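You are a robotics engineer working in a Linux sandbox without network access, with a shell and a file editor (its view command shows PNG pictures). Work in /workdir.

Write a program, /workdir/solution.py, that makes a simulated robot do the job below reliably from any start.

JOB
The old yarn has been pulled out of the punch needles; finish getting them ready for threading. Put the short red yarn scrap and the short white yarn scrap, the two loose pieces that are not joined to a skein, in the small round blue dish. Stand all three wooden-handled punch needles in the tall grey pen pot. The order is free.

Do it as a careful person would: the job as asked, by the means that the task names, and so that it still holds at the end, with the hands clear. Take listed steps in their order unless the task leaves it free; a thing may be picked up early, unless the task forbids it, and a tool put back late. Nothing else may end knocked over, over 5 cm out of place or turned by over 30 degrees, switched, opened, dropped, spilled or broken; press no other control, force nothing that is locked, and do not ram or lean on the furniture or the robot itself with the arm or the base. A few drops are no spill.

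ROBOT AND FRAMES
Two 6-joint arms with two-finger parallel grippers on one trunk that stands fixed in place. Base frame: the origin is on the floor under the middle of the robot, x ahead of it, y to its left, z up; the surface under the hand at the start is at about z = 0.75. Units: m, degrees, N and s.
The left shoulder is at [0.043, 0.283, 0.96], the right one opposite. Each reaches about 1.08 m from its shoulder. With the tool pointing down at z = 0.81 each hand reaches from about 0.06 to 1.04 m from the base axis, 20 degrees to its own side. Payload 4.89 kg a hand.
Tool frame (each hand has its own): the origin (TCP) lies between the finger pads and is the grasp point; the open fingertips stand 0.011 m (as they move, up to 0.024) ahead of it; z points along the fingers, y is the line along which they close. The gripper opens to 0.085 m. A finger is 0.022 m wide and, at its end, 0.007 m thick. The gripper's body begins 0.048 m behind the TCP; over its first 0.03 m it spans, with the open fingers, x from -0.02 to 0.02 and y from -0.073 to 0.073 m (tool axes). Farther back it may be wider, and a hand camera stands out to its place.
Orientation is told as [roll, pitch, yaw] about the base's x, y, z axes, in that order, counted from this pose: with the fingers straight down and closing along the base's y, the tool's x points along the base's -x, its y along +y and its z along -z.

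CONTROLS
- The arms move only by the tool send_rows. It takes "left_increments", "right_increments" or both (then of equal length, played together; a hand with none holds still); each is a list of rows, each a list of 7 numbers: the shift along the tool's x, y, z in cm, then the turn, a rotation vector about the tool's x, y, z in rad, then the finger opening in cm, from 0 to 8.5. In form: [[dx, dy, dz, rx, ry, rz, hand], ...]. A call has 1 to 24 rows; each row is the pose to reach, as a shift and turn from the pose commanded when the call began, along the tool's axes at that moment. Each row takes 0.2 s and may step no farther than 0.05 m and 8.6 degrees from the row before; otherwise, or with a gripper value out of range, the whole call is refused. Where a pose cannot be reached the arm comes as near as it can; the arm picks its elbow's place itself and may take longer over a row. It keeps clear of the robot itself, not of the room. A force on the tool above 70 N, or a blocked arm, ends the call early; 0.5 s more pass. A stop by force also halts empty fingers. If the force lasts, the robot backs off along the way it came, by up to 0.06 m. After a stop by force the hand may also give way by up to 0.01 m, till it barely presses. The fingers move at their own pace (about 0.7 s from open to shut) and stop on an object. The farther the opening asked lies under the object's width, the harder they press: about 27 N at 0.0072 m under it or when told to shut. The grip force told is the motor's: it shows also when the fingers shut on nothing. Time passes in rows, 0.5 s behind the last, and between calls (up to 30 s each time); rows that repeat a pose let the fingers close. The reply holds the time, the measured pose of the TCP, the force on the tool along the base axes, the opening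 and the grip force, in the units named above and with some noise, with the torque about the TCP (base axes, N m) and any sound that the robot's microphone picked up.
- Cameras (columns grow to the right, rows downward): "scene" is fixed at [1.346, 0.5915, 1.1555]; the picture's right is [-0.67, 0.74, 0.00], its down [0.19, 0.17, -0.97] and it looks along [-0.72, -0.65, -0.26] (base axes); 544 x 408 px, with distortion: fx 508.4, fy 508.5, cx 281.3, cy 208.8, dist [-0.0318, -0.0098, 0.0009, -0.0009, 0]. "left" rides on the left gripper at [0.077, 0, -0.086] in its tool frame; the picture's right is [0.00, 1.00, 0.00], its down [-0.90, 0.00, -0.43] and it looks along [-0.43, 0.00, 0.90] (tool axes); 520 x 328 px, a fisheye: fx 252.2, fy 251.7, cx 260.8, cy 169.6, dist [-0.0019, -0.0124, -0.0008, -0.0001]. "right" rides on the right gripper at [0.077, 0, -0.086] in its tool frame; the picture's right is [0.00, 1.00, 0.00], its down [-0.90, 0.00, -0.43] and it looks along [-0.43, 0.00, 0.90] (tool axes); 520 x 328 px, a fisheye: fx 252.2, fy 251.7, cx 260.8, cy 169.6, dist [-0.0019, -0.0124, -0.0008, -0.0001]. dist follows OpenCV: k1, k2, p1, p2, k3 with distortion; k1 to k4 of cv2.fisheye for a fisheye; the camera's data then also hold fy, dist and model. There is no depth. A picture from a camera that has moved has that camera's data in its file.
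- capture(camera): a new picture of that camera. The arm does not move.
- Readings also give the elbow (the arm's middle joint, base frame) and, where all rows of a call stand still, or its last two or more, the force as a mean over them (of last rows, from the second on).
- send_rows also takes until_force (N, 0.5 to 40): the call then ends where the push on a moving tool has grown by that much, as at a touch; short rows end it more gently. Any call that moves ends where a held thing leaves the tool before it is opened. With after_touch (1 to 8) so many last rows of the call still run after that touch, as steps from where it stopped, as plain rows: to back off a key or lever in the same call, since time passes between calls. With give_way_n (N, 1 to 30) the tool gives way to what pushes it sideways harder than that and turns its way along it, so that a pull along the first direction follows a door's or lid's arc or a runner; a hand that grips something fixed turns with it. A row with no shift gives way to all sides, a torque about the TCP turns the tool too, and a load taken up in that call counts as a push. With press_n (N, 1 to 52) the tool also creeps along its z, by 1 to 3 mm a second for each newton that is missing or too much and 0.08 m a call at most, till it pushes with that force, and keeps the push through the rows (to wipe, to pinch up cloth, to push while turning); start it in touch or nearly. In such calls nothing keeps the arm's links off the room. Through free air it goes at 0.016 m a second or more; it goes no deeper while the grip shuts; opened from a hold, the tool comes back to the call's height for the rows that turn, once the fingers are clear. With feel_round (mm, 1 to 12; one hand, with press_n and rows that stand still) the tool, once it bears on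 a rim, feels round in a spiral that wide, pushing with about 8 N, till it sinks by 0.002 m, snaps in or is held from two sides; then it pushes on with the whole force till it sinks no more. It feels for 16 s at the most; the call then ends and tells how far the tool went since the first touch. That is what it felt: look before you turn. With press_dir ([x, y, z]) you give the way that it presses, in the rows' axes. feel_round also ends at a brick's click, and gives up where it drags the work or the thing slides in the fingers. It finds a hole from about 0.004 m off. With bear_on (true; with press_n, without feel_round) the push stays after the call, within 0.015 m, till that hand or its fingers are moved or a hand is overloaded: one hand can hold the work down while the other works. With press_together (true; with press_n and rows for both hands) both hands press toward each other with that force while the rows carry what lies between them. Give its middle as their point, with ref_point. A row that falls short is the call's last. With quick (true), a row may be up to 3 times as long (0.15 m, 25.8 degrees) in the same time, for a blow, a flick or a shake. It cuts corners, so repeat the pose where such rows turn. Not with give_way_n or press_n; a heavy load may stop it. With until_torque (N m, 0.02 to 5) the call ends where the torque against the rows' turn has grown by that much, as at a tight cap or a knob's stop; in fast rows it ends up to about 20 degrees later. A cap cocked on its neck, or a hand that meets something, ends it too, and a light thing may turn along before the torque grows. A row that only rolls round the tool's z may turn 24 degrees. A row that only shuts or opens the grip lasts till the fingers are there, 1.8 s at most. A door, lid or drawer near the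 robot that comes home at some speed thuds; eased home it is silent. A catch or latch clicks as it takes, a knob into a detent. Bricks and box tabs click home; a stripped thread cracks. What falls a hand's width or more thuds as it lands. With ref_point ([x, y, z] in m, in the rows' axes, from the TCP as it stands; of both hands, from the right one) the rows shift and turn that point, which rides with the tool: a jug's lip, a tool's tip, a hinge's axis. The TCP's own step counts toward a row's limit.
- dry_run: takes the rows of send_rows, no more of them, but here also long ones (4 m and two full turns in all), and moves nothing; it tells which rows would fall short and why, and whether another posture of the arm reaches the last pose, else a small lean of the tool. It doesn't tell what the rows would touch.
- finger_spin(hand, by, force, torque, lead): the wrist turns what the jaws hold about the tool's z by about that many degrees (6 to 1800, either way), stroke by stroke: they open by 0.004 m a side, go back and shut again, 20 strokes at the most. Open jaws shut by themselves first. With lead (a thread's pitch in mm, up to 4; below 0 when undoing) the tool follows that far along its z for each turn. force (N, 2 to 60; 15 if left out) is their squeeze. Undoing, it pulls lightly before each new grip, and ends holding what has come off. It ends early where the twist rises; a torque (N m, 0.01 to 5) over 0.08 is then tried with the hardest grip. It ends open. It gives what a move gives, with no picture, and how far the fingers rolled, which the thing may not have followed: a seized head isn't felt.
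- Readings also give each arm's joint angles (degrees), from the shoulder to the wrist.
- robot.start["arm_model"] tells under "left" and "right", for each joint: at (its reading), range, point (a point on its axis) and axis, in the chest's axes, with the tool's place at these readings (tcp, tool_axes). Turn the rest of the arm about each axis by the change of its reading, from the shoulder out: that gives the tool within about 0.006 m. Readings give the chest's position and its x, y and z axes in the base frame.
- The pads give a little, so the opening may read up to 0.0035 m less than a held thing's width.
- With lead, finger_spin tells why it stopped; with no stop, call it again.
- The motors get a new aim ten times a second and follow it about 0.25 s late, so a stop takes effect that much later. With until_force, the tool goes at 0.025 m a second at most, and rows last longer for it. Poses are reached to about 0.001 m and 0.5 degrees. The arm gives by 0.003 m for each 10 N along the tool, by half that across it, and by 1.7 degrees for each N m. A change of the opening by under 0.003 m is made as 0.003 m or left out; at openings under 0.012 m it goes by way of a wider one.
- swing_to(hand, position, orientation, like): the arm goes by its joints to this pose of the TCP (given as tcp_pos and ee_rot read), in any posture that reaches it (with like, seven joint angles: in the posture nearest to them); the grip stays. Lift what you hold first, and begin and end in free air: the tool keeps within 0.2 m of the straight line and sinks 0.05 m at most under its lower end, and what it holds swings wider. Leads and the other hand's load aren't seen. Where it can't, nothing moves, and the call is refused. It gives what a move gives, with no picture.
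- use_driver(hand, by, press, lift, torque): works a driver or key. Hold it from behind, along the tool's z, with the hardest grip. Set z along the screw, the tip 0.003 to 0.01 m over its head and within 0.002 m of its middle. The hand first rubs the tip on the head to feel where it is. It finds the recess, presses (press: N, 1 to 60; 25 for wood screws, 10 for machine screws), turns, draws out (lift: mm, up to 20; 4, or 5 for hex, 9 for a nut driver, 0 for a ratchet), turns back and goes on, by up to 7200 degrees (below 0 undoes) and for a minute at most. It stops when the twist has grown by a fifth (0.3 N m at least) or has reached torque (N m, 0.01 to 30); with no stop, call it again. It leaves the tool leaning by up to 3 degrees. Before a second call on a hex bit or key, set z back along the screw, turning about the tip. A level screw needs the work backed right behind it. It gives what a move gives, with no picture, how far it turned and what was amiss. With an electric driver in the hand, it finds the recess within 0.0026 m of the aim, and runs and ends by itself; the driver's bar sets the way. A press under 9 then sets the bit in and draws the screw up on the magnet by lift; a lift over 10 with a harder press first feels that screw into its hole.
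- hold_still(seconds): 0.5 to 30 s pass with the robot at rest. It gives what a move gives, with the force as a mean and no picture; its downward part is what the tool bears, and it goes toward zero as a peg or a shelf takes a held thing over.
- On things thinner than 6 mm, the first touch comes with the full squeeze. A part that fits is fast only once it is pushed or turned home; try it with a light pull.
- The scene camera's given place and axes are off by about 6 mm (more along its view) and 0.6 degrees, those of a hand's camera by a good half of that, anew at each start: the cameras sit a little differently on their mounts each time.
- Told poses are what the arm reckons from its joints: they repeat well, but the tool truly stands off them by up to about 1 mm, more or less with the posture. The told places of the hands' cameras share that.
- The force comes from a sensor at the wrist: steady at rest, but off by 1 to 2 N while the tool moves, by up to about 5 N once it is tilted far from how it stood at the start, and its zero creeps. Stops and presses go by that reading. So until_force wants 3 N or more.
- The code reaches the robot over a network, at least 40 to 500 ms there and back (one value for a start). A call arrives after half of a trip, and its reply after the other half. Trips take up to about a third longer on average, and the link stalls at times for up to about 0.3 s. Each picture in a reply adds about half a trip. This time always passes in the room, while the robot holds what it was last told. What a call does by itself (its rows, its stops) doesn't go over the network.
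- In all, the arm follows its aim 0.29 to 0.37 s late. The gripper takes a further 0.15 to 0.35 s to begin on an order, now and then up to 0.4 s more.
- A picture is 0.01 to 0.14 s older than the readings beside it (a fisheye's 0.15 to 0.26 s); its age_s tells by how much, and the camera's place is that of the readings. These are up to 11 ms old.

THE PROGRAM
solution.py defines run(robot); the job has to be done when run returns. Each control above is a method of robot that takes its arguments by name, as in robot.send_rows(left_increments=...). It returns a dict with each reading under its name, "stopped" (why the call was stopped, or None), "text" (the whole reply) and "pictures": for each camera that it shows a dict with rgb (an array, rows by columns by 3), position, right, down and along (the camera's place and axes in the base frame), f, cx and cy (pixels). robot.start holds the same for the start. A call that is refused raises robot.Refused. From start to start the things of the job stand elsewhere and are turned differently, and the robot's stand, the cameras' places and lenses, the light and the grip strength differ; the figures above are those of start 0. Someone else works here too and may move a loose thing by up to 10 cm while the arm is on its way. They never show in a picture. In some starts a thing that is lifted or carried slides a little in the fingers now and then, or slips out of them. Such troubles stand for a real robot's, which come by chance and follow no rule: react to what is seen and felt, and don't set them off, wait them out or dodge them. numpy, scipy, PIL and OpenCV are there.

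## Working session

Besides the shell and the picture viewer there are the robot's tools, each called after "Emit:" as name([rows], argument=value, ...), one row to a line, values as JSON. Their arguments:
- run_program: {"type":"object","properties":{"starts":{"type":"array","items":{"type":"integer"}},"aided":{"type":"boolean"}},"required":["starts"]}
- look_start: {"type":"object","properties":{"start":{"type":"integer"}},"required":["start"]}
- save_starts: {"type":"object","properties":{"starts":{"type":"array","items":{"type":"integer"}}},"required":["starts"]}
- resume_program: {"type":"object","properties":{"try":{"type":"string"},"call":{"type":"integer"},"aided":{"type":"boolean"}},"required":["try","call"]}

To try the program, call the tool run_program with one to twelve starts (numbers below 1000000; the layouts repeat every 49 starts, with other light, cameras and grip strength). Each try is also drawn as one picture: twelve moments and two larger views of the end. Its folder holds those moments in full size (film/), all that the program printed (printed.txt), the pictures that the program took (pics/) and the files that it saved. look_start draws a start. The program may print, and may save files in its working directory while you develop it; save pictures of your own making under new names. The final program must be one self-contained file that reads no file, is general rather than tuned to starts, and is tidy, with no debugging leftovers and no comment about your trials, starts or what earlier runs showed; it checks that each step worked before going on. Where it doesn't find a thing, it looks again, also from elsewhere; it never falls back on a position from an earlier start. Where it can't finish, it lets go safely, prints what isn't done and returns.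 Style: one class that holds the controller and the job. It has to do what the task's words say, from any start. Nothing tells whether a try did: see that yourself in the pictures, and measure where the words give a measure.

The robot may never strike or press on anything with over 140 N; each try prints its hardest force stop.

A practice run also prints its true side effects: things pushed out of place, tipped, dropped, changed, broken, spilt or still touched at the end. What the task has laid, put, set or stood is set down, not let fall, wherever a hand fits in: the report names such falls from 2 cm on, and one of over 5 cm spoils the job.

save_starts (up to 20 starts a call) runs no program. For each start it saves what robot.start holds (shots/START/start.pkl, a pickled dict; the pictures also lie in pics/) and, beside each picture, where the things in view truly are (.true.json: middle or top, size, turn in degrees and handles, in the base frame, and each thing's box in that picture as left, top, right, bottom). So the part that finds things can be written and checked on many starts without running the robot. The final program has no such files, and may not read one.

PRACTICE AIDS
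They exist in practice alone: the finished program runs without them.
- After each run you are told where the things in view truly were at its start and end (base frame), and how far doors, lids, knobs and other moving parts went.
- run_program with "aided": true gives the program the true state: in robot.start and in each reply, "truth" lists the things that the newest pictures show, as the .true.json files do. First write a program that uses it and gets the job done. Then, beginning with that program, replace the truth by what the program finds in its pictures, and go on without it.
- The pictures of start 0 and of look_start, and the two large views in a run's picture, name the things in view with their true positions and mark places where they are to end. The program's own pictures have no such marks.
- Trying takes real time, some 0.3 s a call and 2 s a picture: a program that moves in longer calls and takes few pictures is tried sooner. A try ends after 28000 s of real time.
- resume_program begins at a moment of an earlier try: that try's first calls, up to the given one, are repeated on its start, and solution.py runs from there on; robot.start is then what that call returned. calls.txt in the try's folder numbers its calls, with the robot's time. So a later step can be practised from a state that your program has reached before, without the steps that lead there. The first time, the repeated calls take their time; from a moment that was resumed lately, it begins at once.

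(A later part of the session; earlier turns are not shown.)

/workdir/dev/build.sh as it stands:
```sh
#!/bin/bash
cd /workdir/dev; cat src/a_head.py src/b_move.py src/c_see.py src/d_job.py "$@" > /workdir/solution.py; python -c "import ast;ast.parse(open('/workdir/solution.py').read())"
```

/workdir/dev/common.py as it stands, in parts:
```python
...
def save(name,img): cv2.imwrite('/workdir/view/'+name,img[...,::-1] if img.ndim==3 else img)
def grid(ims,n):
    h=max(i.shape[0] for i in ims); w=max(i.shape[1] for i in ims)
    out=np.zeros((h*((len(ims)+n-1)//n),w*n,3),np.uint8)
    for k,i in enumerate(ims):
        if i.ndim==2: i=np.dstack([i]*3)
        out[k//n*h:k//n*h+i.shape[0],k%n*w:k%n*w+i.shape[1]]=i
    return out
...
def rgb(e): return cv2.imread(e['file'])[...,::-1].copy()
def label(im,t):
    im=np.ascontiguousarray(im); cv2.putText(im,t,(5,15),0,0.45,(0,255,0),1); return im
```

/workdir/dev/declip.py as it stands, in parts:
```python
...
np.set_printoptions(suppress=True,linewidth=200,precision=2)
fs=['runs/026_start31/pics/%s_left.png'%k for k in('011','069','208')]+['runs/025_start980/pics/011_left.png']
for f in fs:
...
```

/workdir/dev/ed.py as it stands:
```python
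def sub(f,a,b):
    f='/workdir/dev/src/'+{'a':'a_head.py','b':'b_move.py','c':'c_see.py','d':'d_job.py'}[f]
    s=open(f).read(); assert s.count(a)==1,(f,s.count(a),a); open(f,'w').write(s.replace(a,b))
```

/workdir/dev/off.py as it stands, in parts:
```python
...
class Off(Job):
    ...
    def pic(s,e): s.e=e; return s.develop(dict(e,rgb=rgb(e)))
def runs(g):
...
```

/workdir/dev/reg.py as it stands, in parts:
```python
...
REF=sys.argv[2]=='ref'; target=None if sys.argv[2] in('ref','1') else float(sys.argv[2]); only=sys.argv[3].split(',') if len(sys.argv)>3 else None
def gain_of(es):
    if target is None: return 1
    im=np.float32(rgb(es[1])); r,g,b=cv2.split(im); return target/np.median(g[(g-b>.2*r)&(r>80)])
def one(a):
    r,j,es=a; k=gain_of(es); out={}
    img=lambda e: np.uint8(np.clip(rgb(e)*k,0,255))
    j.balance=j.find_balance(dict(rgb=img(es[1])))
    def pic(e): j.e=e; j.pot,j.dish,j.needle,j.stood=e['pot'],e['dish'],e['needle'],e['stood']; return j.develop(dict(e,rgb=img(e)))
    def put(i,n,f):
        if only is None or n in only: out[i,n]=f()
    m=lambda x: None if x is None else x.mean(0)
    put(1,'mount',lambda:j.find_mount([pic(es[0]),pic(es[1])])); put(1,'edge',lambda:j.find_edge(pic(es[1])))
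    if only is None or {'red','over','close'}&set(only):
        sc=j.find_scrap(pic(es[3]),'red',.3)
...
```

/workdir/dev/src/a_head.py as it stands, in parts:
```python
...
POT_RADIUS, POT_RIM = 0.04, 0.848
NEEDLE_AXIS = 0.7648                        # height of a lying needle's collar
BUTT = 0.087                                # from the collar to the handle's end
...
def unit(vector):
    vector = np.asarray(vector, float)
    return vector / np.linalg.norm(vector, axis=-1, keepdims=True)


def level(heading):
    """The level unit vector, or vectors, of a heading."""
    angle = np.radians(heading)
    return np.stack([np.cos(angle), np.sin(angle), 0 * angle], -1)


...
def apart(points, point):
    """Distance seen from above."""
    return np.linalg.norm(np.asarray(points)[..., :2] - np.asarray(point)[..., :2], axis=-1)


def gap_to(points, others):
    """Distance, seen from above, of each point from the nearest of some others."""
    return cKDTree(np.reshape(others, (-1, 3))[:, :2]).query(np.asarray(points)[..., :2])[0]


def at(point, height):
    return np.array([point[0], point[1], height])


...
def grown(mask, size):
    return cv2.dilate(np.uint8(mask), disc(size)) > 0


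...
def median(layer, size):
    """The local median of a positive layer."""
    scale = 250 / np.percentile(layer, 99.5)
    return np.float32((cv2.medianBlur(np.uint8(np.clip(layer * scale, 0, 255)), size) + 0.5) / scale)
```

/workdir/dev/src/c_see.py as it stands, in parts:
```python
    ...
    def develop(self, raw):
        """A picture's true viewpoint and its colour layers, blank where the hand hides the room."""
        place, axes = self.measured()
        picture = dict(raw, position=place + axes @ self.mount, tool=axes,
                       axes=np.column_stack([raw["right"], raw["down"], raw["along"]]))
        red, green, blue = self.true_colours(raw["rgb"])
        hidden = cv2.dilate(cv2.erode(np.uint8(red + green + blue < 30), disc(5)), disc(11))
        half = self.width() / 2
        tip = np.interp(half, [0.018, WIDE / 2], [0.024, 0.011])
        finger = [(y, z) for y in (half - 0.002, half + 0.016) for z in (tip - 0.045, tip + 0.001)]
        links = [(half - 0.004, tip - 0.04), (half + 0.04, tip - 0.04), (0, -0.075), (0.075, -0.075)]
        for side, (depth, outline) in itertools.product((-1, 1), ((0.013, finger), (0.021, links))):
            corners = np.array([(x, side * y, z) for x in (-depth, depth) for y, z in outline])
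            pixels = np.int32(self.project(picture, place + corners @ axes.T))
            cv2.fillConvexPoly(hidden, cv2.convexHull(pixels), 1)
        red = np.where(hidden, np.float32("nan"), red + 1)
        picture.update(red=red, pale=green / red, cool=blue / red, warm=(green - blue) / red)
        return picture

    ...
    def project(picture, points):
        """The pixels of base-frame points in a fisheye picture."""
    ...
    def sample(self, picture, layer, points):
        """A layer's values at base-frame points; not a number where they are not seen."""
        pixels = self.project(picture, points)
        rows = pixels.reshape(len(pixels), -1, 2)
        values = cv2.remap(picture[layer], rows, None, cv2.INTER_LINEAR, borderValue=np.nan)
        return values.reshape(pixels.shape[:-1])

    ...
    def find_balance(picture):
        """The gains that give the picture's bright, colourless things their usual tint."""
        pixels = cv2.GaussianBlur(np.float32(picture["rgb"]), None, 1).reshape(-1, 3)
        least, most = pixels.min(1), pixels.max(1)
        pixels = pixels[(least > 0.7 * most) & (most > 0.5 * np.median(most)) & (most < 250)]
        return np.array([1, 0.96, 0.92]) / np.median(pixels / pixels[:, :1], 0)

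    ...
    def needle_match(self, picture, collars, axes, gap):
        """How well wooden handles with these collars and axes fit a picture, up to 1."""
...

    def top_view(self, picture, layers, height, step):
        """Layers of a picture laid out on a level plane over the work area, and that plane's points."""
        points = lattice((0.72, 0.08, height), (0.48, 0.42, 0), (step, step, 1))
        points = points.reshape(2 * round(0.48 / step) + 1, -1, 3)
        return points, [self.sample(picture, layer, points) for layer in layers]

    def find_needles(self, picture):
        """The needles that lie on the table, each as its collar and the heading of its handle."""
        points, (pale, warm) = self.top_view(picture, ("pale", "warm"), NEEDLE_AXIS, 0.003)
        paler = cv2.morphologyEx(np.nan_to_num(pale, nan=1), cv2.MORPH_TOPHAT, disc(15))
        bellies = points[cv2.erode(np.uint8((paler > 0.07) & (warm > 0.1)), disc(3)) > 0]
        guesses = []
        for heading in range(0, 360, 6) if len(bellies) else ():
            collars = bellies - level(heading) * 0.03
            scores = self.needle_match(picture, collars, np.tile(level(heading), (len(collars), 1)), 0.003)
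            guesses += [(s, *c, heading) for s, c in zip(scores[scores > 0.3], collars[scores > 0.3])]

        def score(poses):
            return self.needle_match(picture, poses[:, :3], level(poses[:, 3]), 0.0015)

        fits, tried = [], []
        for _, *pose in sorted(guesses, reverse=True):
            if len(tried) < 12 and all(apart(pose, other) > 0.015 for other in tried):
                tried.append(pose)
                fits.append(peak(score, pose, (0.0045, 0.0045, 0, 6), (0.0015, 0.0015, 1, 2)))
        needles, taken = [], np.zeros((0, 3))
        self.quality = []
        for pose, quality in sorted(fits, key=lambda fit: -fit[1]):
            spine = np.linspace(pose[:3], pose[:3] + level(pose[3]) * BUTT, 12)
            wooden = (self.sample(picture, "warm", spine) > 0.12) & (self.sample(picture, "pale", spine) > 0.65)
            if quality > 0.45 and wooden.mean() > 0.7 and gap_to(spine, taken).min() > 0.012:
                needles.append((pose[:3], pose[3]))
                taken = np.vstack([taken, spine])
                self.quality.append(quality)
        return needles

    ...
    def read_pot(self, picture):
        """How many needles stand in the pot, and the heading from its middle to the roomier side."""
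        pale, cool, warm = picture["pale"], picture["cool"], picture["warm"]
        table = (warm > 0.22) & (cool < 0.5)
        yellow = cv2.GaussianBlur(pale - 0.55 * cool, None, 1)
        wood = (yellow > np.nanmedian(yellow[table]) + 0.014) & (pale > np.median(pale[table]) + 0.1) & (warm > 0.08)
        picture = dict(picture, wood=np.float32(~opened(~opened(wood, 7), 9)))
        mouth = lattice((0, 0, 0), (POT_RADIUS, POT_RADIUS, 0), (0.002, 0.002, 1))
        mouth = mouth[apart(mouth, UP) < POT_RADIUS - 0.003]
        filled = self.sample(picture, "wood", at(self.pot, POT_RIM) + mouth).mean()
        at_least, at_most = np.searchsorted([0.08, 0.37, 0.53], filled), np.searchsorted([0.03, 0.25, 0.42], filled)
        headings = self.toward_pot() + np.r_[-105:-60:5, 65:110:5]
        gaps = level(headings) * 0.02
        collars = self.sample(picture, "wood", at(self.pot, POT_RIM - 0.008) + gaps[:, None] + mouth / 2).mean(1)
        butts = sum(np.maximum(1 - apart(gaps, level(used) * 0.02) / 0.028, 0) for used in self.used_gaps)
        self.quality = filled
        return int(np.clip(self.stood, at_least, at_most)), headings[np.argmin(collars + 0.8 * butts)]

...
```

```bash
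cd /workdir/dev; python - <<'EOF'
s=open('reg.py').read()
s=s.replace('''def gain_of(es):
    if target is None: return 1
    im=np.float32(rgb(es[1])); r,g,b=cv2.split(im); return target/np.median(g[(g-b>.2*r)&(r>80)])''','''def img(e):
    im=np.float32(rgb(e)); r,g,b=cv2.split(im)
    return np.uint8(np.clip(im*(1 if target is None else target/np.median(g[(g-b>.2*r)&(r>80)])),0,255))''')
s=s.replace("k=gain_of(es); out={}\n    img=lambda e: np.uint8(np.clip(rgb(e)*k,0,255))","k=1; out={}")
open('reg.py','w').write(s)
import cv2,glob,numpy as np
for r in('026_start31','018_start119','018_start168'):
  v=[]
  for f in sorted(glob.glob(f'/workdir/runs/{r}/pics/*left.png'))[:52]:
    b,g,r=cv2.split(np.float32(cv2.imread(f))); v.append(int(np.median(g[(g-b>.2*r)&(r>80)])))
  print(v)
EOF
cat > /tmp/e.py <<'EOF'
import sys; sys.path.insert(0,'/workdir/dev')
from ed import *
sub('c','''warm=(green - blue) / red)
        return picture''','''warm=(green - blue) / red,
                       glare=np.float32(cv2.blur(raw["rgb"][..., 1], (3, 3)) > 245))
        return picture''')
sub('c','''        points, (pale, warm) = self.top_view(picture, ("pale", "warm"), NEEDLE_AXIS, 0.003)
''','''        picture = dict(picture, warm=picture["warm"] + picture["glare"])    # glare may hide wood's colour
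        points, (pale, warm) = self.top_view(picture, ("pale", "warm"), NEEDLE_AXIS, 0.003)
''')
EOF
python /tmp/e.py; for g in 1 195 230; do python reg.py '018*' $g 2>&1| tail -11 | cut -c1-400 | grep -v '1.00 $'; done
```

```text
[249, 216, 235, 207, 225, 212, 255, 254, 199, 204, 244, 192, 254, 242, 236, 181, 253, 205, 254, 212, 254, 211, 255, 203, 254, 217, 254, 197, 255, 201, 254, 204, 254, 220, 199, 189, 175, 208, 175, 253, 198, 182, 191, 194, 177, 196, 157, 181, 210, 225, 165, 199]
[118, 133, 105, 104, 117, 124, 123, 132, 109, 124, 114, 127, 121, 127, 112, 124, 106, 98, 100, 102, 101, 159, 111, 94, 93, 113, 95, 137, 101, 104, 106, 106, 105, 181, 109, 100, 112]
[163, 138, 144, 135, 136, 153, 150, 137, 132, 160, 124, 167, 146, 166, 128, 162, 117, 125, 108, 107, 120, 95, 127, 123, 109, 105, 122, 93, 133, 127, 111, 117, 129, 102, 133, 126, 107]
018_start214 1.00 18needles:4/3
{'mount': '0/10', 'edge': '0/10', 'white': '0/20', 'close': '0/20', 'hangs': '0/40', 'nohang': '0/20', 'dish': '0/40', 'holds': '0/20', 'over': '0/20', 'red': '0/20', 'pot': '0/70', 'count': '0/40', 'needles': '1/70', 'held': '0/60', 'behind': '0/30'}
018_start119 1.00 10red:0.041 11close:1.000 16count:1.000 27behind:1.000 29needles:2/1 34count:1.000 35needles:1/0
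018_start14 1.00 17needles:4/3 19held:0.005 23needles:3/2 25held:0.006 29needles:2/1 34count:1.000 35needles:1/0
018_start168 1.00 17needles:4/3 19held:0.006 23needles:3/2 25held:0.006 29needles:2/1 34count:1.000 35needles:1/0
018_start204 1.00 17needles:4/3 23needles:3/2 25held:0.005 29needles:2/1 35needles:1/0
018_start214 1.00 17count:1.000 18needles:4/3 20held:0.006 24needles:3/2 30needles:2/1 35count:1.000 36needles:1/0
018_start217 1.00 23needles:3/2 25held:0.005 29needles:2/1 31held:0.006 34count:1.000 35needles:1/0
018_start26 1.00 21needles:4/3 23held:0.006 27needles:3/2 29held:0.005 33needles:2/1 35held:0.005 38count:1.000 39needles:1/0
018_start262 1.00 17needles:4/3 19held:0.006 23needles:3/2 25held:0.006 28count:1.000 29needles:2/1 31held:0.005 34count:2.000 35needles:1/0
018_start266 1.00 17needles:4/3 19held:0.005 23needles:3/2 25held:0.005 29needles:2/1 31held:0.007 32held:0.004 34count:1.000 35needles:1/0
018_start350 1.00 17needles:4/3 22count:1.000 23needles:3/2 28count:1.000 29needles:2/1 34count:2.000 35needles:1/0
{'mount': '0/10', 'edge': '0/10', 'white': '0/20', 'close': '1/20', 'hangs': '0/40', 'nohang': '0/20', 'dish': '0/40', 'holds': '0/20', 'over': '0/20', 'red': '1/20', 'pot': '0/70', 'count': '14/40', 'needles': '37/70', 'held': '18/60', 'behind': '1/30'}
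018_start119 1.00 4white:none 5close:1.000 15over:new 16count:1.000 19pot:none 25pot:none 28count:1.000 31pot:none 34pot:none 34count:2.000
018_start14 1.00 4white:none 5close:1.000 10red:0.037 11close:1.000 16count:1.000 17needles:4/3 22count:1.000 23needles:3/2 29needles:2/1 35needles:1/0
018_start168 1.00 4white:none 9holds:1.000 10red:0.045 16count:1.000 19held:0.006 25held:0.006 29needles:2/1 34count:1.000 35needles:1/0
018_start204 1.00 4white:none 17needles:4/3 23needles:3/2 25held:0.004 29needles:2/1 34count:1.000 35needles:1/0
018_start214 1.00 6close:1.000 17count:1.000 18needles:4/3 24needles:3/2 29count:1.000 30needles:2/1 35count:2.000 36needles:1/0
018_start217 1.00 4white:none 16count:1.000 19held:0.005 23needles:3/2 25held:0.005 28count:1.000 29needles:2/1 31held:0.005 34count:2.000 35needles:1/0
018_start26 1.00 4white:none 20count:1.000 21needles:4/3 23held:0.005 26count:1.000 27needles:3/2 29held:0.005 33needles:2/1 38count:1.000 39needles:1/0
018_start262 1.00 4white:none 16count:1.000 17needles:4/3 19held:0.006 23needles:3/2 25held:0.006 29needles:2/1 34count:2.000 35needles:1/0
018_start266 1.00 4white:none 16count:1.000 19held:0.004 22count:1.000 29needles:2/1 34count:1.000 35needles:1/0
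018_start350 1.00 4white:none 5close:1.000 17needles:4/3 22count:1.000 23needles:3/2 28count:2.000 29needles:2/1 34count:2.000 35needles:1/0
{'mount': '0/10', 'edge': '0/10', 'white': '9/20', 'close': '5/20', 'hangs': '0/40', 'nohang': '0/20', 'dish': '0/40', 'holds': '1/20', 'over': '1/20', 'red': '2/20', 'pot': '4/70', 'count': '25/40', 'needles': '31/70', 'held': '11/60', 'behind': '0/30'}
```

```bash
cd /workdir/dev; cat > q.py <<'EOF'
from off import *
import warnings; warnings.simplefilter('ignore')
def img(e,target):
    im=np.float32(rgb(e)); r,g,b=cv2.split(im)
    return np.uint8(np.clip(im*(1 if target is None else target/np.median(g[(g-b>.2*r)&(r>80)])),0,255))
if __name__=='__main__':
 for T in(None,195,230):
  N=[];M=[]
  for r,j,es in runs('018*'):
    for e in es:
        if e['tag']=='stand_needle':
            j.e=e; im=img(e,T); p=j.develop(dict(e,rgb=im)); p['B']=np.float32(im[...,2])
            ref=[c for c,h in j.find_needles(j.pic(es[2]))]
            for c,h in j.find_needles(p):
                q=j.needle_match(p,c[None],level(h)[None],.0015)[0]; sp=np.linspace(c,c+level(h)*BUTT,12)
                (N if c[1]<.09 else M).append((q,(j.sample(p,'B',sp)>245).mean()))
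  print(T,len(N),np.percentile(N,[0,5,50,95,100],axis=0).T,len(M),np.percentile(M,[0,5,50,95,100],axis=0).T)
EOF
python q.py
```

```text
None 60 [[0.81 0.83 0.89 0.94 0.95]
 [0.   0.   0.   0.   0.  ]] 1 [[0.82 0.82 0.82 0.82 0.82]
 [0.83 0.83 0.83 0.83 0.83]]
195 60 [[0.77 0.85 0.92 0.96 0.96]
 [0.   0.   0.5  0.75 0.83]] 38 [[0.51 0.56 0.75 0.81 0.83]
 [0.67 0.75 0.83 0.83 0.83]]
230 60 [[0.89 0.91 0.95 0.98 0.98]
 [0.33 0.41 0.83 0.92 1.  ]] 34 [[0.46 0.52 0.71 0.84 0.85]
 [0.75 0.75 0.83 0.83 0.83]]
```

```bash
cd /workdir/dev; cat > q2.py <<'EOF'
from q import *
for T in(None,195,230):
  N=[];M=[]
  for r,j,es in runs('018*'):
    for i,e in enumerate(es):
        if e['tag'].startswith(('stand_needle','confirm')) or i==2:
            j.e=e; im=img(e,T); p=j.develop(dict(e,rgb=im))
            for c,h in j.find_needles(p):
                across=unit(np.cross(level(h),c-p['position']))
                v=[np.nanmin(j.sample(p,'pale',c+np.outer([-w,w],across))) for w in(.011,.012,.013)]+[np.nanmax(j.sample(p,'pale',c+np.outer([-w,w],across))) for w in(.012,)]
                (N if c[1]<.09 else M).append(v)
  print(T,len(N),'\n',np.nanpercentile(N,[0,2,5,50,100],axis=0).T,len(M),'\n',np.nanpercentile(M,[0,50,95,100],axis=0).T)
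EOF
python q2.py
```

```text
None 149 
 [[0.65 0.68 0.69 0.74 0.83]
 [0.64 0.67 0.68 0.73 0.83]
 [0.63 0.66 0.67 0.72 0.82]
 [0.7  0.73 0.74 0.79 0.88]] 4 
 [[0.56 0.58 0.6  0.6 ]
 [0.56 0.57 0.58 0.58]
 [0.56 0.57 0.57 0.57]
 [0.6  0.62 0.63 0.63]]
195 157 
 [[0.62 0.64 0.66 0.74 0.96]
 [0.6  0.64 0.65 0.72 0.96]
 [0.58 0.63 0.64 0.71 0.96]
 [0.65 0.66 0.71 0.85 0.96]] 50 
 [[0.48 0.57 0.71 0.81]
 [0.46 0.56 0.7  0.83]
 [0.48 0.56 0.69 0.84]
 [0.56 0.6  0.87 0.91]]
230 157 
 [[0.62 0.66 0.68 0.77 0.96]
 [0.61 0.65 0.67 0.75 0.96]
 [0.59 0.63 0.66 0.73 0.96]
 [0.65 0.71 0.76 0.93 0.96]] 47 
 [[0.44 0.57 0.73 0.83]
 [0.48 0.56 0.7  0.83]
 [0.47 0.57 0.7  0.83]
 [0.54 0.6  0.86 0.91]]
```

```bash
cd /workdir/dev; cat > /tmp/e.py <<'EOF'
import sys; sys.path.insert(0,'/workdir/dev')
from ed import *
sub('c','''        picture = dict(picture, warm=picture["warm"] + picture["glare"])    # glare may hide wood's colour
        points, (pale, warm) = self.top_view(picture, ("pale", "warm"), NEEDLE_AXIS, 0.003)
''','''        points, (pale, warm, glare) = self.top_view(picture, ("pale", "warm", "glare"), NEEDLE_AXIS, 0.003)
''')
sub('c','(paler > 0.07) & (warm > 0.1))','(paler > 0.07) & (warm + glare > 0.1))')
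sub('c','''            wooden = (self.sample(picture, "warm", spine) > 0.12) & (self.sample(picture, "pale", spine) > 0.65)
            if quality > 0.45 and wooden.mean() > 0.7 and gap_to(spine, taken).min() > 0.012:
''','''            wood = (self.sample(picture, "warm", spine) > 0.12) & (self.sample(picture, "pale", spine) > 0.65)
            wooden = wood.mean() > 0.7 or (wood | (self.sample(picture, "glare", spine) > 0)).all()
            if quality > 0.45 and wooden and gap_to(spine, taken).min() > 0.012:
''')
sub('c','cv2.blur(raw["rgb"][..., 1], (3, 3)) > 245','grown(raw["rgb"][..., 1] > 250, 3)')
EOF
python /tmp/e.py; for g in 1 195 230; do python reg.py '01[78]*' $g needles 2>&1| cut -c1-400 | grep -v '1.00 $'; done
cat > q3.py <<'EOF'
from q import *
ims=[]
for r,j,es in runs('018_start[13]*'):
  for T in(195,230):
    for e in [e for e in es if e['tag'].startswith('inspect_pot')][-4:]:
        j.e=e; im=img(e,T); p=j.develop(dict(e,rgb=im)); u,v=np.int32(j.project(p,at(es[-1]['pot'],.82)))
        ims.append(cv2.resize(np.pad(im,((80,80),(80,80),(0,0)))[v+10:v+150,u+10:u+150],None,fx=1.3,fy=1.3))
save('a.png',grid(ims,8))
EOF
python q3.py
```

```text
017_start260 1.00 29needles:2/1
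{'needles': '1/139'}
017_start122 1.00 27needles:3/2 33needles:2/1 39needles:1/0
017_start199 1.00 23needles:3/2
017_start203 1.00 17needles:4/3 23needles:3/2 35needles:1/0
017_start205 1.00 17needles:4/3 23needles:3/2 29needles:2/1
017_start257 1.00 17needles:4/3 23needles:3/2
017_start260 1.00 17needles:4/3 23needles:3/2 29needles:2/1 35needles:1/0
017_start354 1.00 17needles:4/3 23needles:3/2
018_start14 1.00 29needles:2/1
018_start168 1.00 29needles:2/1 35needles:1/0
018_start214 1.00 18needles:4/3
018_start217 1.00 29needles:2/1
018_start26 1.00 33needles:2/1
018_start262 1.00 17needles:4/3 23needles:3/2 29needles:2/1
{'needles': '27/139'}
017_start122 1.00 21needles:4/3 27needles:3/2 39needles:1/0
017_start203 1.00 17needles:4/3 29needles:2/1
017_start205 1.00 17needles:4/3 23needles:3/2 29needles:2/1 35needles:1/0
017_start257 1.00 17needles:4/3 29needles:2/1 35needles:1/0
017_start260 1.00 17needles:4/3 23needles:3/2 29needles:2/1 35needles:1/0
017_start346 1.00 23needles:3/2 35needles:1/0
017_start354 1.00 17needles:4/3 23needles:3/2 35needles:1/0
018_start14 1.00 23needles:3/2 29needles:2/1 35needles:1/0
018_start204 1.00 29needles:2/1
018_start214 1.00 18needles:4/3 24needles:3/2 36needles:1/0
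018_start217 1.00 35needles:1/0
018_start26 1.00 33needles:2/1
018_start262 1.00 17needles:4/3 23needles:3/2
018_start266 1.00 35needles:1/0
{'needles': '33/139'}
```

View /workdir/view/a.png

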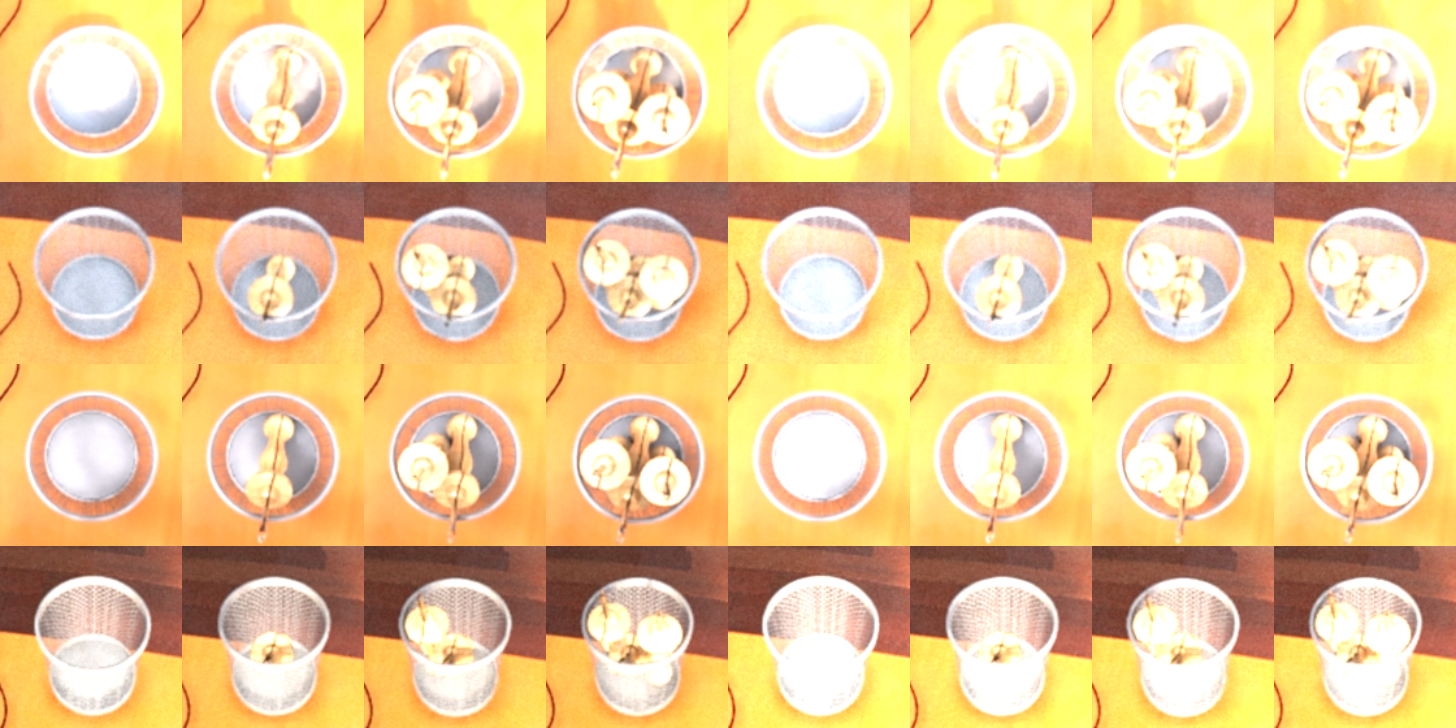

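```bash
cd /workdir/dev; cat > /tmp/e.py <<'EOF'
import sys; sys.path.insert(0,'/workdir/dev')
from ed import *
sub('c','''            wood = (self.sample(picture, "warm", spine) > 0.12) & (self.sample(picture, "pale", spine) > 0.65)
            wooden = wood.mean() > 0.7 or (wood | (self.sample(picture, "glare", spine) > 0)).all()
            if quality > 0.45 and wooden and gap_to(spine, taken).min() > 0.012:
''','''            if quality > 0.45 and self.is_wooden(picture, spine) and gap_to(spine, taken).min() > 0.012:
''')
sub('c','''    def top_view(''','''    def is_wooden(self, picture, spine):
        """Whether a handle has wood's colour or, where glare hides that, the wide collar."""
        across = unit(np.cross(spine[-1] - spine[0], spine[0] - picture["position"]))
        points = np.vstack([spine, spine[0] - across * 0.012, spine[0] + across * 0.012])
        warm, pale, glare = (self.sample(picture, layer, points) for layer in ("warm", "pale", "glare"))
        wood = (warm > 0.12) & (pale > 0.65)
        return wood[:-2].mean() > 0.7 or ((warm + glare > 0.12) & (pale > 0.62)).all()

    def top_view(''')
sub('c','''        filled = self.sample(picture, "wood", at(self.pot, POT_RIM) + mouth).mean()
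''','''        filled, glare = (self.sample(picture, layer, at(self.pot, POT_RIM) + mouth).mean()
                         for layer in ("wood", "glare"))
''')
sub('c','''        at_least, at_most = np.searchsorted([0.08, 0.37, 0.53], filled), np.searchsorted([0.03, 0.25, 0.42], filled)
''','''        at_least = np.searchsorted([0.08, 0.37, 0.53], filled - glare)
        at_most = np.searchsorted([0.03, 0.25, 0.42], filled + glare)
''')
EOF
python /tmp/e.py; for g in 1 195 230; do python reg.py '01[78]*' $g needles,count 2>&1| cut -c1-400 | grep -v '1.00 $'; done
```

```text
{'count': '0/81', 'needles': '0/139'}
017_start119 1.00 36count:2.000
017_start122 1.00 33needles:2/1
017_start257 1.00 16count:1.000 22count:1.000
017_start260 1.00 29needles:2/1 35needles:1/0
017_start346 1.00 18needles:0/1
018_start119 1.00 35needles:1/0
018_start262 1.00 23needles:3/2
{'count': '3/81', 'needles': '6/139'}
017_start119 1.00 36count:2.000
017_start122 1.00 21needles:4/3 27needles:3/2 39needles:1/0
017_start205 1.00 17needles:4/3
017_start257 1.00 16count:1.000
017_start260 1.00 17needles:4/3 23needles:3/2 29needles:2/1 35needles:1/0
018_start262 1.00 17needles:4/3 23needles:3/2
018_start266 1.00 35needles:1/0
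{'count': '2/81', 'needles': '11/139'}
```

```bash
cd /workdir/dev; cat > q4.py <<'EOF'
from q import *
ims=[]
for run,i,T in [('017_start122',33,195),('017_start260',35,195),('018_start119',35,195),('018_start262',23,195),('017_start346',18,195),('017_start205',17,230),('017_start257',16,195),('017_start119',36,195),('018_start266',35,230)]:
  for r,j,es in runs(run):
    e=es[i]; j.balance=j.find_balance(dict(rgb=img(es[1],T))); j.e=e; im=img(e,T); p=j.develop(dict(e,rgb=im)); im=im.copy(); t=''
    for c,h in j.find_needles(p):
        sp=np.linspace(c,c+level(h)*BUTT,12); t+=' %.2f'%j.needle_match(p,c[None],level(h)[None],.0015)[0]
        for k,(u,v) in enumerate(j.project(p,sp)): cv2.circle(im,(int(u),int(v)),2 if k==0 else 0,(0,0,255),1)
    ims.append(label(im,run+t))
save('a.png',grid(ims,3))
EOF
python q4.py
```

```text
(no output)
```

View /workdir/view/a.png

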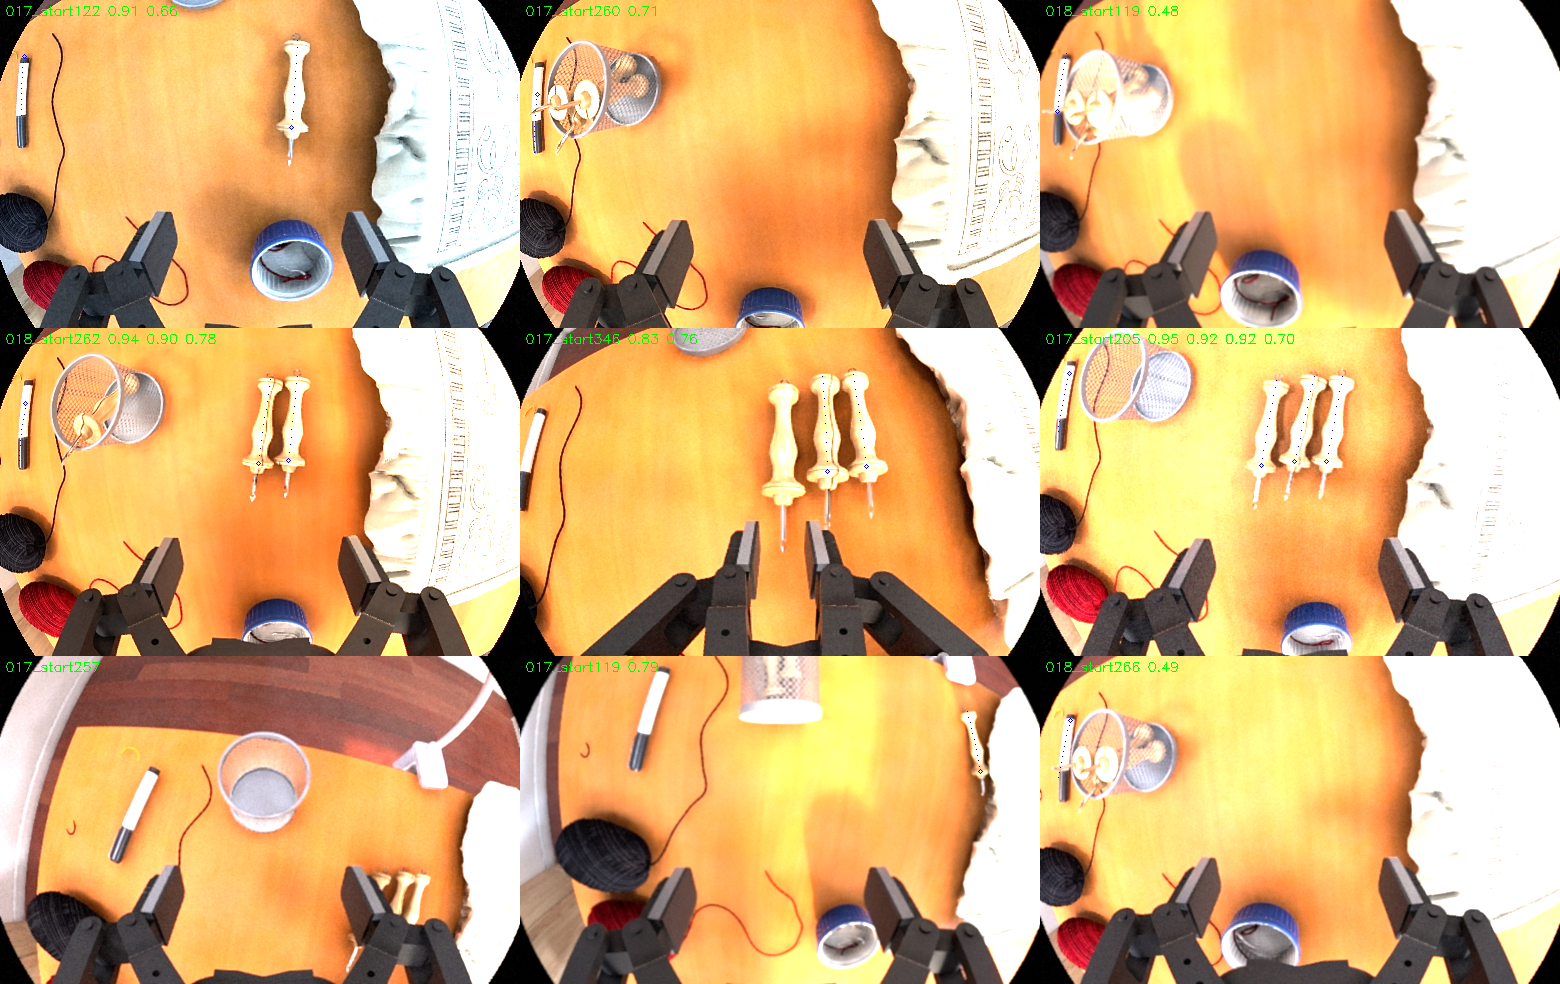

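```bash
cd /workdir/dev; cat > q5.py <<'EOF'
from q import *
for r,j,es in runs('017_start346'):
    T=195;e=es[18]; j.balance=j.find_balance(dict(rgb=img(es[1],T))); j.e=e; im=img(e,T); p=j.develop(dict(e,rgb=im)); print(j.balance)
    o=j.is_wooden
    def w(p,sp,*a):
        v=o(p,sp,*a); print(sp[0]*100,v); 
        if not v: print(j.sample(p,'warm',sp),j.sample(p,'pale',sp),j.sample(p,'glare',sp))
        return v
    j.is_wooden=w; j.find_needles(p)
EOF
python q5.py
```

```text
[1.   1.05 1.04]
[77.6  -3.14 76.48] True
[77.52 -6.27 76.48] True
[77.02  0.31 76.48] False
[0.15 0.22 0.14 0.01 0.2  0.22 0.18 0.09 0.04 0.03 0.04 0.22] [0.84 0.74 0.86 0.96 0.8  0.75 0.82 0.9  0.95 0.95 0.95 0.76] [1. 1. 1. 1. 1. 1. 1. 1. 1. 1. 1. 1.]
[91.78 29.69 76.48] False
[ 0.01  0.01  0.01  0.01  0.01  0.01  0.01  0.01  0.01  0.03 -0.   -0.  ] [0.96 0.96 0.96 0.96 0.96 0.96 0.96 0.96 0.96 0.94 0.93 0.94] [1.   1.   1.   1.   1.   1.   1.   1.   1.   0.59 0.   0.  ]
[84.92 31.01 76.48] False
[0.03 0.01 0.01 0.01 0.01 0.01 0.01 0.01 0.01 0.01 0.03 0.31] [0.98 0.96 0.96 0.96 0.96 0.96 0.96 0.96 0.96 0.96 0.94 0.77] [1.   1.   1.   1.   1.   1.   1.   1.   1.   1.   0.47 0.  ]
[92.91 29.28 76.48] False
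[0.1  0.01 0.01 0.01 0.01 0.01 0.01 0.01 0.01 0.01 0.01 0.02] [0.72 0.96 0.96 0.96 0.96 0.96 0.96 0.96 0.96 0.96 0.96 0.94] [0. 1. 1. 1. 1. 1. 1. 1. 1. 1. 1. 0.]
[78.05 -3.09 76.48] False
[0.19 0.24 0.08 0.07 0.24 0.2  0.21 0.21 0.14 0.01 0.03 0.26] [0.81 0.69 0.91 0.92 0.69 0.78 0.78 0.79 0.86 0.96 0.96 0.59] [1.   0.68 1.   1.   1.   1.   1.   1.   1.   1.   1.   1.  ]
[86.13 30.67 76.48] False
[0.01 0.01 0.01 0.01 0.01 0.01 0.01 0.01 0.01 0.09 0.32 0.31] [0.96 0.96 0.96 0.96 0.96 0.96 0.96 0.96 0.97 0.8  0.59 0.59] [1. 1. 1. 1. 1. 1. 1. 1. 1. 0. 0. 0.]
[93.25 29.68 76.48] False
[0.14 0.01 0.01 0.01 0.01 0.01 0.01 0.01 0.01 0.01 0.01 0.05] [0.75 0.98 0.96 0.96 0.96 0.96 0.96 0.96 0.96 0.96 0.96 0.89] [0. 1. 1. 1. 1. 1. 1. 1. 1. 1. 1. 0.]
[85.68 -7.95 76.48] False
[0.01 0.01 0.01 0.01 0.02 0.14 0.06 0.01 0.02 0.14 0.15 0.07] [0.96 0.96 0.96 0.96 0.96 0.86 0.93 0.96 0.96 0.86 0.85 0.92] [1. 1. 1. 1. 1. 1. 1. 1. 1. 1. 1. 1.]
[84.83 -1.28 76.48] False
[0.01 0.05 0.02 0.02 0.1  0.13 0.07 0.01 0.15 0.2  0.22 0.21] [0.96 0.94 0.96 0.96 0.9  0.87 0.92 0.96 0.85 0.8  0.76 0.77] [1. 1. 1. 1. 1. 1. 1. 1. 1. 1. 1. 1.]
[85.1  -4.71 76.48] True
```

```bash
cd /workdir/dev; cat > q6.py <<'EOF'
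from q import *
from multiprocessing import Pool
def one(a):
    r,j,es=a; out=[]
    for T in(None,175,195,230):
      j.balance=j.find_balance(dict(rgb=img(es[1],T)))
      for i,e in enumerate(es):
        if e['tag'].startswith(('stand_needle','confirm')) or i==16:
            j.e=e; p=j.develop(dict(e,rgb=img(e,T)))
            def st(sp):
                w,pa,g=(j.sample(p,l,sp) for l in('warm','pale','glare')); wood=(w>.12)&(pa>.65); return wood.mean(),(wood|(g>0)).all()
            j.is_wooden=lambda p,sp:(lambda a,b:a>.7 or b)(*st(sp))
            for c,h in j.find_needles(p):
                sp=np.linspace(c,c+level(h)*BUTT,12); w=st(sp)[0]
                if w>.7: continue
                true=c[1]<.09 and abs(h if h<180 else h-360)<25 and c[0]<.9
                if true and (i==16 or e['tag'][0]=='c' and apart(c,e['pose'][0]+unit(at(e['pose'][1][:,2],0))*.045)>.015): continue
                out.append((T or 0,true,j.needle_match(p,c[None],level(h)[None],.0015)[0],w,i==16))
    return out
with Pool(2) as P: R=np.array(sum(P.map(one,list(runs('01[78]*')),1),[]),float)
for T in(0,175,195,230):
  for t in(1,0):
    x=R[(R[:,0]==T)&(R[:,1]==t)]
    if len(x): print(T,t,len(x),'q',np.percentile(x[:,2],[0,5,50,90,100]),'wood',np.percentile(x[:,3],[0,5,50,90,100]),'sum',np.percentile(x[:,2]+.5*x[:,3],[0,5,50,90,100]))
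EOF
python q6.py
```

```text
0 0 1 q [0.78 0.78 0.78 0.78 0.78] wood [0.08 0.08 0.08 0.08 0.08] sum [0.82 0.82 0.82 0.82 0.82]
175 1 106 q [0.68 0.71 0.9  0.93 0.94] wood [0.25 0.33 0.42 0.67 0.67] sum [1.   1.03 1.11 1.17 1.27]
175 0 30 q [0.53 0.56 0.78 0.81 0.83] wood [0.   0.   0.08 0.09 0.17] sum [0.61 0.62 0.79 0.84 0.85]
195 1 168 q [0.73 0.76 0.89 0.93 0.95] wood [0.08 0.17 0.33 0.67 0.67] sum [0.87 0.94 1.06 1.19 1.25]
195 0 47 q [0.56 0.61 0.74 0.81 0.84] wood [0.   0.   0.08 0.08 0.17] sum [0.6  0.68 0.78 0.83 0.86]
230 1 180 q [0.83 0.89 0.92 0.96 0.97] wood [0.   0.   0.08 0.33 0.58] sum [0.83 0.9  0.98 1.08 1.2 ]
230 0 56 q [0.49 0.57 0.72 0.82 0.85] wood [0.   0.   0.08 0.08 0.25] sum [0.55 0.62 0.74 0.83 0.85]
```

```bash
cd /workdir/dev; cat > /tmp/e.py <<'EOF'
import sys; sys.path.insert(0,'/workdir/dev')
from ed import *
sub('c','''            if quality > 0.45 and self.is_wooden(picture, spine) and gap_to(spine, taken).min() > 0.012:
''','''            if self.is_handle(picture, spine, quality) and gap_to(spine, taken).min() > 0.012:
''')
s=open('/workdir/dev/src/c_see.py').read()
old=s[s.index('    def is_wooden('):s.index('    def top_view(')]
sub('c',old,'''    def is_handle(self, picture, spine, match):
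        """Whether a shape that matches is wooden; the more colour glare hides, the better it must match."""
        warm, pale, glare = (self.sample(picture, layer, spine) for layer in ("warm", "pale", "glare"))
        wood = (warm > 0.12) & (pale > 0.65)
        if wood.mean() > 0.7:
            return match > 0.45
        return (wood | (glare > 0)).all() and match > 0.88 - wood.mean() / 2

''')
EOF
python /tmp/e.py; for g in 1 175 205; do python reg.py '01[78]*' $g 2>&1| cut -c1-400 | sed 's/ [0-9]*held:0.00[4-7]//g' | grep -v '1.00 *$'; done; ./build.sh wrap.py
```

```text
{'mount': '0/20', 'edge': '0/20', 'white': '0/40', 'close': '0/40', 'hangs': '0/80', 'nohang': '0/40', 'dish': '0/80', 'holds': '0/40', 'over': '0/40', 'red': '0/40', 'pot': '0/142', 'count': '0/81', 'needles': '0/139', 'held': '0/122', 'behind': '0/59'}
017_start119 1.00 27behind:1.000
017_start257 1.00 19held:0.009
018_start119 1.00 27behind:1.000
018_start214 1.00 17count:1.000
{'mount': '0/20', 'edge': '0/20', 'white': '0/40', 'close': '0/40', 'hangs': '0/80', 'nohang': '0/40', 'dish': '0/80', 'holds': '0/40', 'over': '0/40', 'red': '0/40', 'pot': '0/142', 'count': '1/81', 'needles': '0/139', 'held': '18/122', 'behind': '2/59'}
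017_start119 1.00 15over:new 17needles:2/3 34pot:none 36count:2.000
017_start122 1.00 4white:none 9close:1.000 21needles:2/3 23pot:none 27needles:1/2 29pot:none
017_start257 1.00 4white:none 16count:2.000 19held:0.008 22count:1.000
017_start260 1.00 4white:none
017_start297 1.00 5close:1.000 10red:0.039 11close:1.000
017_start346 1.00 4white:none 5close:1.000
018_start119 1.00 10red:0.043 17needles:2/3 34pot:none
018_start14 1.00 16count:1.000
018_start168 1.00 4white:none
018_start204 1.00 31held:0.016
018_start217 1.00 4white:none 17needles:2/3
018_start350 1.00 4white:none 10red:0.039 11close:1.000
{'mount': '0/20', 'edge': '0/20', 'white': '7/40', 'close': '5/40', 'hangs': '0/80', 'nohang': '0/40', 'dish': '0/80', 'holds': '0/40', 'over': '1/40', 'red': '3/40', 'pot': '4/142', 'count': '4/81', 'needles': '5/139', 'held': '38/122', 'behind': '0/59'}
```

Emit:
run_program(starts=[31,30,260], aided=true)

```text
start 31: the program ran to its end; ended at 286 s after 131 calls; force stops 0; side effects: none; picture: runs/028_start31/film.png
truly, at the start (base frame, m): white yarn scrap middle [0.442, -0.051, 0.753]; dish for yarn ends middle [0.634, 0.014, 0.773], turned 75.0 degrees; red yarn scrap middle [0.452, 0.066, 0.753]; punch needle middle [0.851, -0.067, 0.764], turned 171.0 degrees; pen pot middle [0.935, 0.156, 0.799], turned -143.0 degrees; punch needle middle [0.849, -0.036, 0.764], turned 168.0 degrees; punch needle middle [0.842, -0.001, 0.764], turned 170.0 degrees; yarn skein middle [0.614, 0.35, 0.79], turned 90.0 degrees; yarn skein middle [0.739, 0.38, 0.79], turned 90.0 degrees; red yarn middle [0.645, 0.161, 0.753]; black yarn middle [0.862, 0.246, 0.754]; phone holder's jaw middle [1.019, 0.201, 1.034], slid to -0.0 (shut 0.0,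 open 0.02); marker pen middle [0.92, 0.315, 0.759], turned 168.0 degrees
truly, at the end (base frame, m): white yarn scrap middle [0.629, 0.016, 0.76]; dish for yarn ends middle [0.634, 0.014, 0.773], turned 75.0 degrees; red yarn scrap middle [0.63, 0.022, 0.765]; punch needle middle [0.927, 0.139, 0.819], turned 171.0 degrees; pen pot middle [0.934, 0.157, 0.799], turned -143.0 degrees; punch needle middle [0.934, 0.177, 0.821], turned 164.0 degrees; punch needle middle [0.927, 0.16, 0.813], turned 172.0 degrees; yarn skein middle [0.614, 0.35, 0.79], turned 90.0 degrees; red yarn middle [0.645, 0.161, 0.753]; yarn skein middle [0.739, 0.38, 0.79], turned 90.0 degrees
truly, parts that move: phone holder's jaw slides from 0 (shut) to 20 (open) mm: -0 at the start, -0 to -0 on the way, -0 at the end
Done: scraps in the dish, needles in the pen pot.

start 30: the program ran to its end; ended at 361 s after 159 calls; force stops 0; side effects: none; picture: runs/028_start30/film.png
truly, at the start (base frame, m): white yarn scrap middle [0.492, -0.001, 0.753]; dish for yarn ends middle [0.722, 0.041, 0.773], turned 94.0 degrees; red yarn scrap middle [0.502, 0.116, 0.753]; punch needle middle [0.901, -0.017, 0.764], turned 171.0 degrees; pen pot middle [0.923, 0.212, 0.799], turned 174.0 degrees; punch needle middle [0.899, 0.014, 0.764], turned 168.0 degrees; punch needle middle [0.892, 0.049, 0.764], turned 170.0 degrees; yarn skein middle [0.664, 0.4, 0.79], turned 90.0 degrees; red yarn middle [0.695, 0.211, 0.753]; yarn skein middle [0.789, 0.43, 0.79], turned 90.0 degrees; black yarn middle [0.912, 0.296, 0.754]
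truly, at the end (base frame, m): white yarn scrap middle [0.717, 0.045, 0.76]; dish for yarn ends middle [0.722, 0.041, 0.773], turned 94.0 degrees; red yarn scrap middle [0.72, 0.049, 0.765]; punch needle middle [0.916, 0.197, 0.819], turned 177.0 degrees; pen pot middle [0.919, 0.216, 0.799], turned 173.0 degrees; punch needle middle [0.913, 0.236, 0.82], turned -157.0 degrees; punch needle middle [0.912, 0.218, 0.81], turned -167.0 degrees; red yarn middle [0.695, 0.211, 0.753]; yarn skein middle [0.664, 0.4, 0.79], turned 90.0 degrees
truly, parts that move: phone holder's jaw slides from 0 (shut) to 20 (open) mm: -0 at the start, -0 to -0 on the way, -0 at the end
MOVED pen pot [0.923, 0.212, 0.799] [0.921, 0.216, 0.799] 174.0 175.0 t 194.8 27 insert_needle/stand_needle
Trying again: the needle did not get into the pot
t 282.0 refit [ 2.2222 -0.8889 -4.      0.5905  0.2842]
Trying again: the needle did not get into the pot
Done: scraps in the dish, needles in the pen pot.

start 260: the program ran to its end; ended at 263 s after 119 calls; force stops 0; side effects: none; picture: runs/028_start260/film.png
truly, at the start (base frame, m): white yarn scrap middle [0.442, -0.101, 0.753]; dish for yarn ends middle [0.585, -0.043, 0.773], turned 1.0 degrees; red yarn scrap middle [0.452, 0.016, 0.753]; punch needle middle [0.851, -0.117, 0.764], turned 171.0 degrees; pen pot middle [0.897, 0.076, 0.799], turned -136.0 degrees; punch needle middle [0.849, -0.086, 0.764], turned 168.0 degrees; punch needle middle [0.842, -0.051, 0.764], turned 170.0 degrees; yarn skein middle [0.614, 0.3, 0.79], turned 90.0 degrees; yarn skein middle [0.739, 0.33, 0.79], turned 90.0 degrees; red yarn middle [0.645, 0.111, 0.753]; embroidery frame middle [0.845, -0.429, 0.787],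 turned 90.0 degrees
truly, at the end (base frame, m): white yarn scrap middle [0.579, -0.041, 0.76]; dish for yarn ends middle [0.585, -0.043, 0.773], turned 1.0 degrees; red yarn scrap middle [0.585, -0.043, 0.763]; punch needle middle [0.886, 0.061, 0.819], turned 168.0 degrees; pen pot middle [0.896, 0.077, 0.799], turned -135.0 degrees; punch needle middle [0.896, 0.097, 0.82], turned 168.0 degrees; punch needle middle [0.888, 0.08, 0.813], turned 167.0 degrees; yarn skein middle [0.614, 0.3, 0.79], turned 90.0 degrees; red yarn middle [0.645, 0.111, 0.753]; yarn skein middle [0.739, 0.33, 0.79], turned 90.0 degrees
truly, parts that move: phone holder's jaw slides from 0 (shut) to 20 (open) mm: -0 at the start, -0 to -0 on the way, -0 at the end
Done: scraps in the dish, needles in the pen pot.
```

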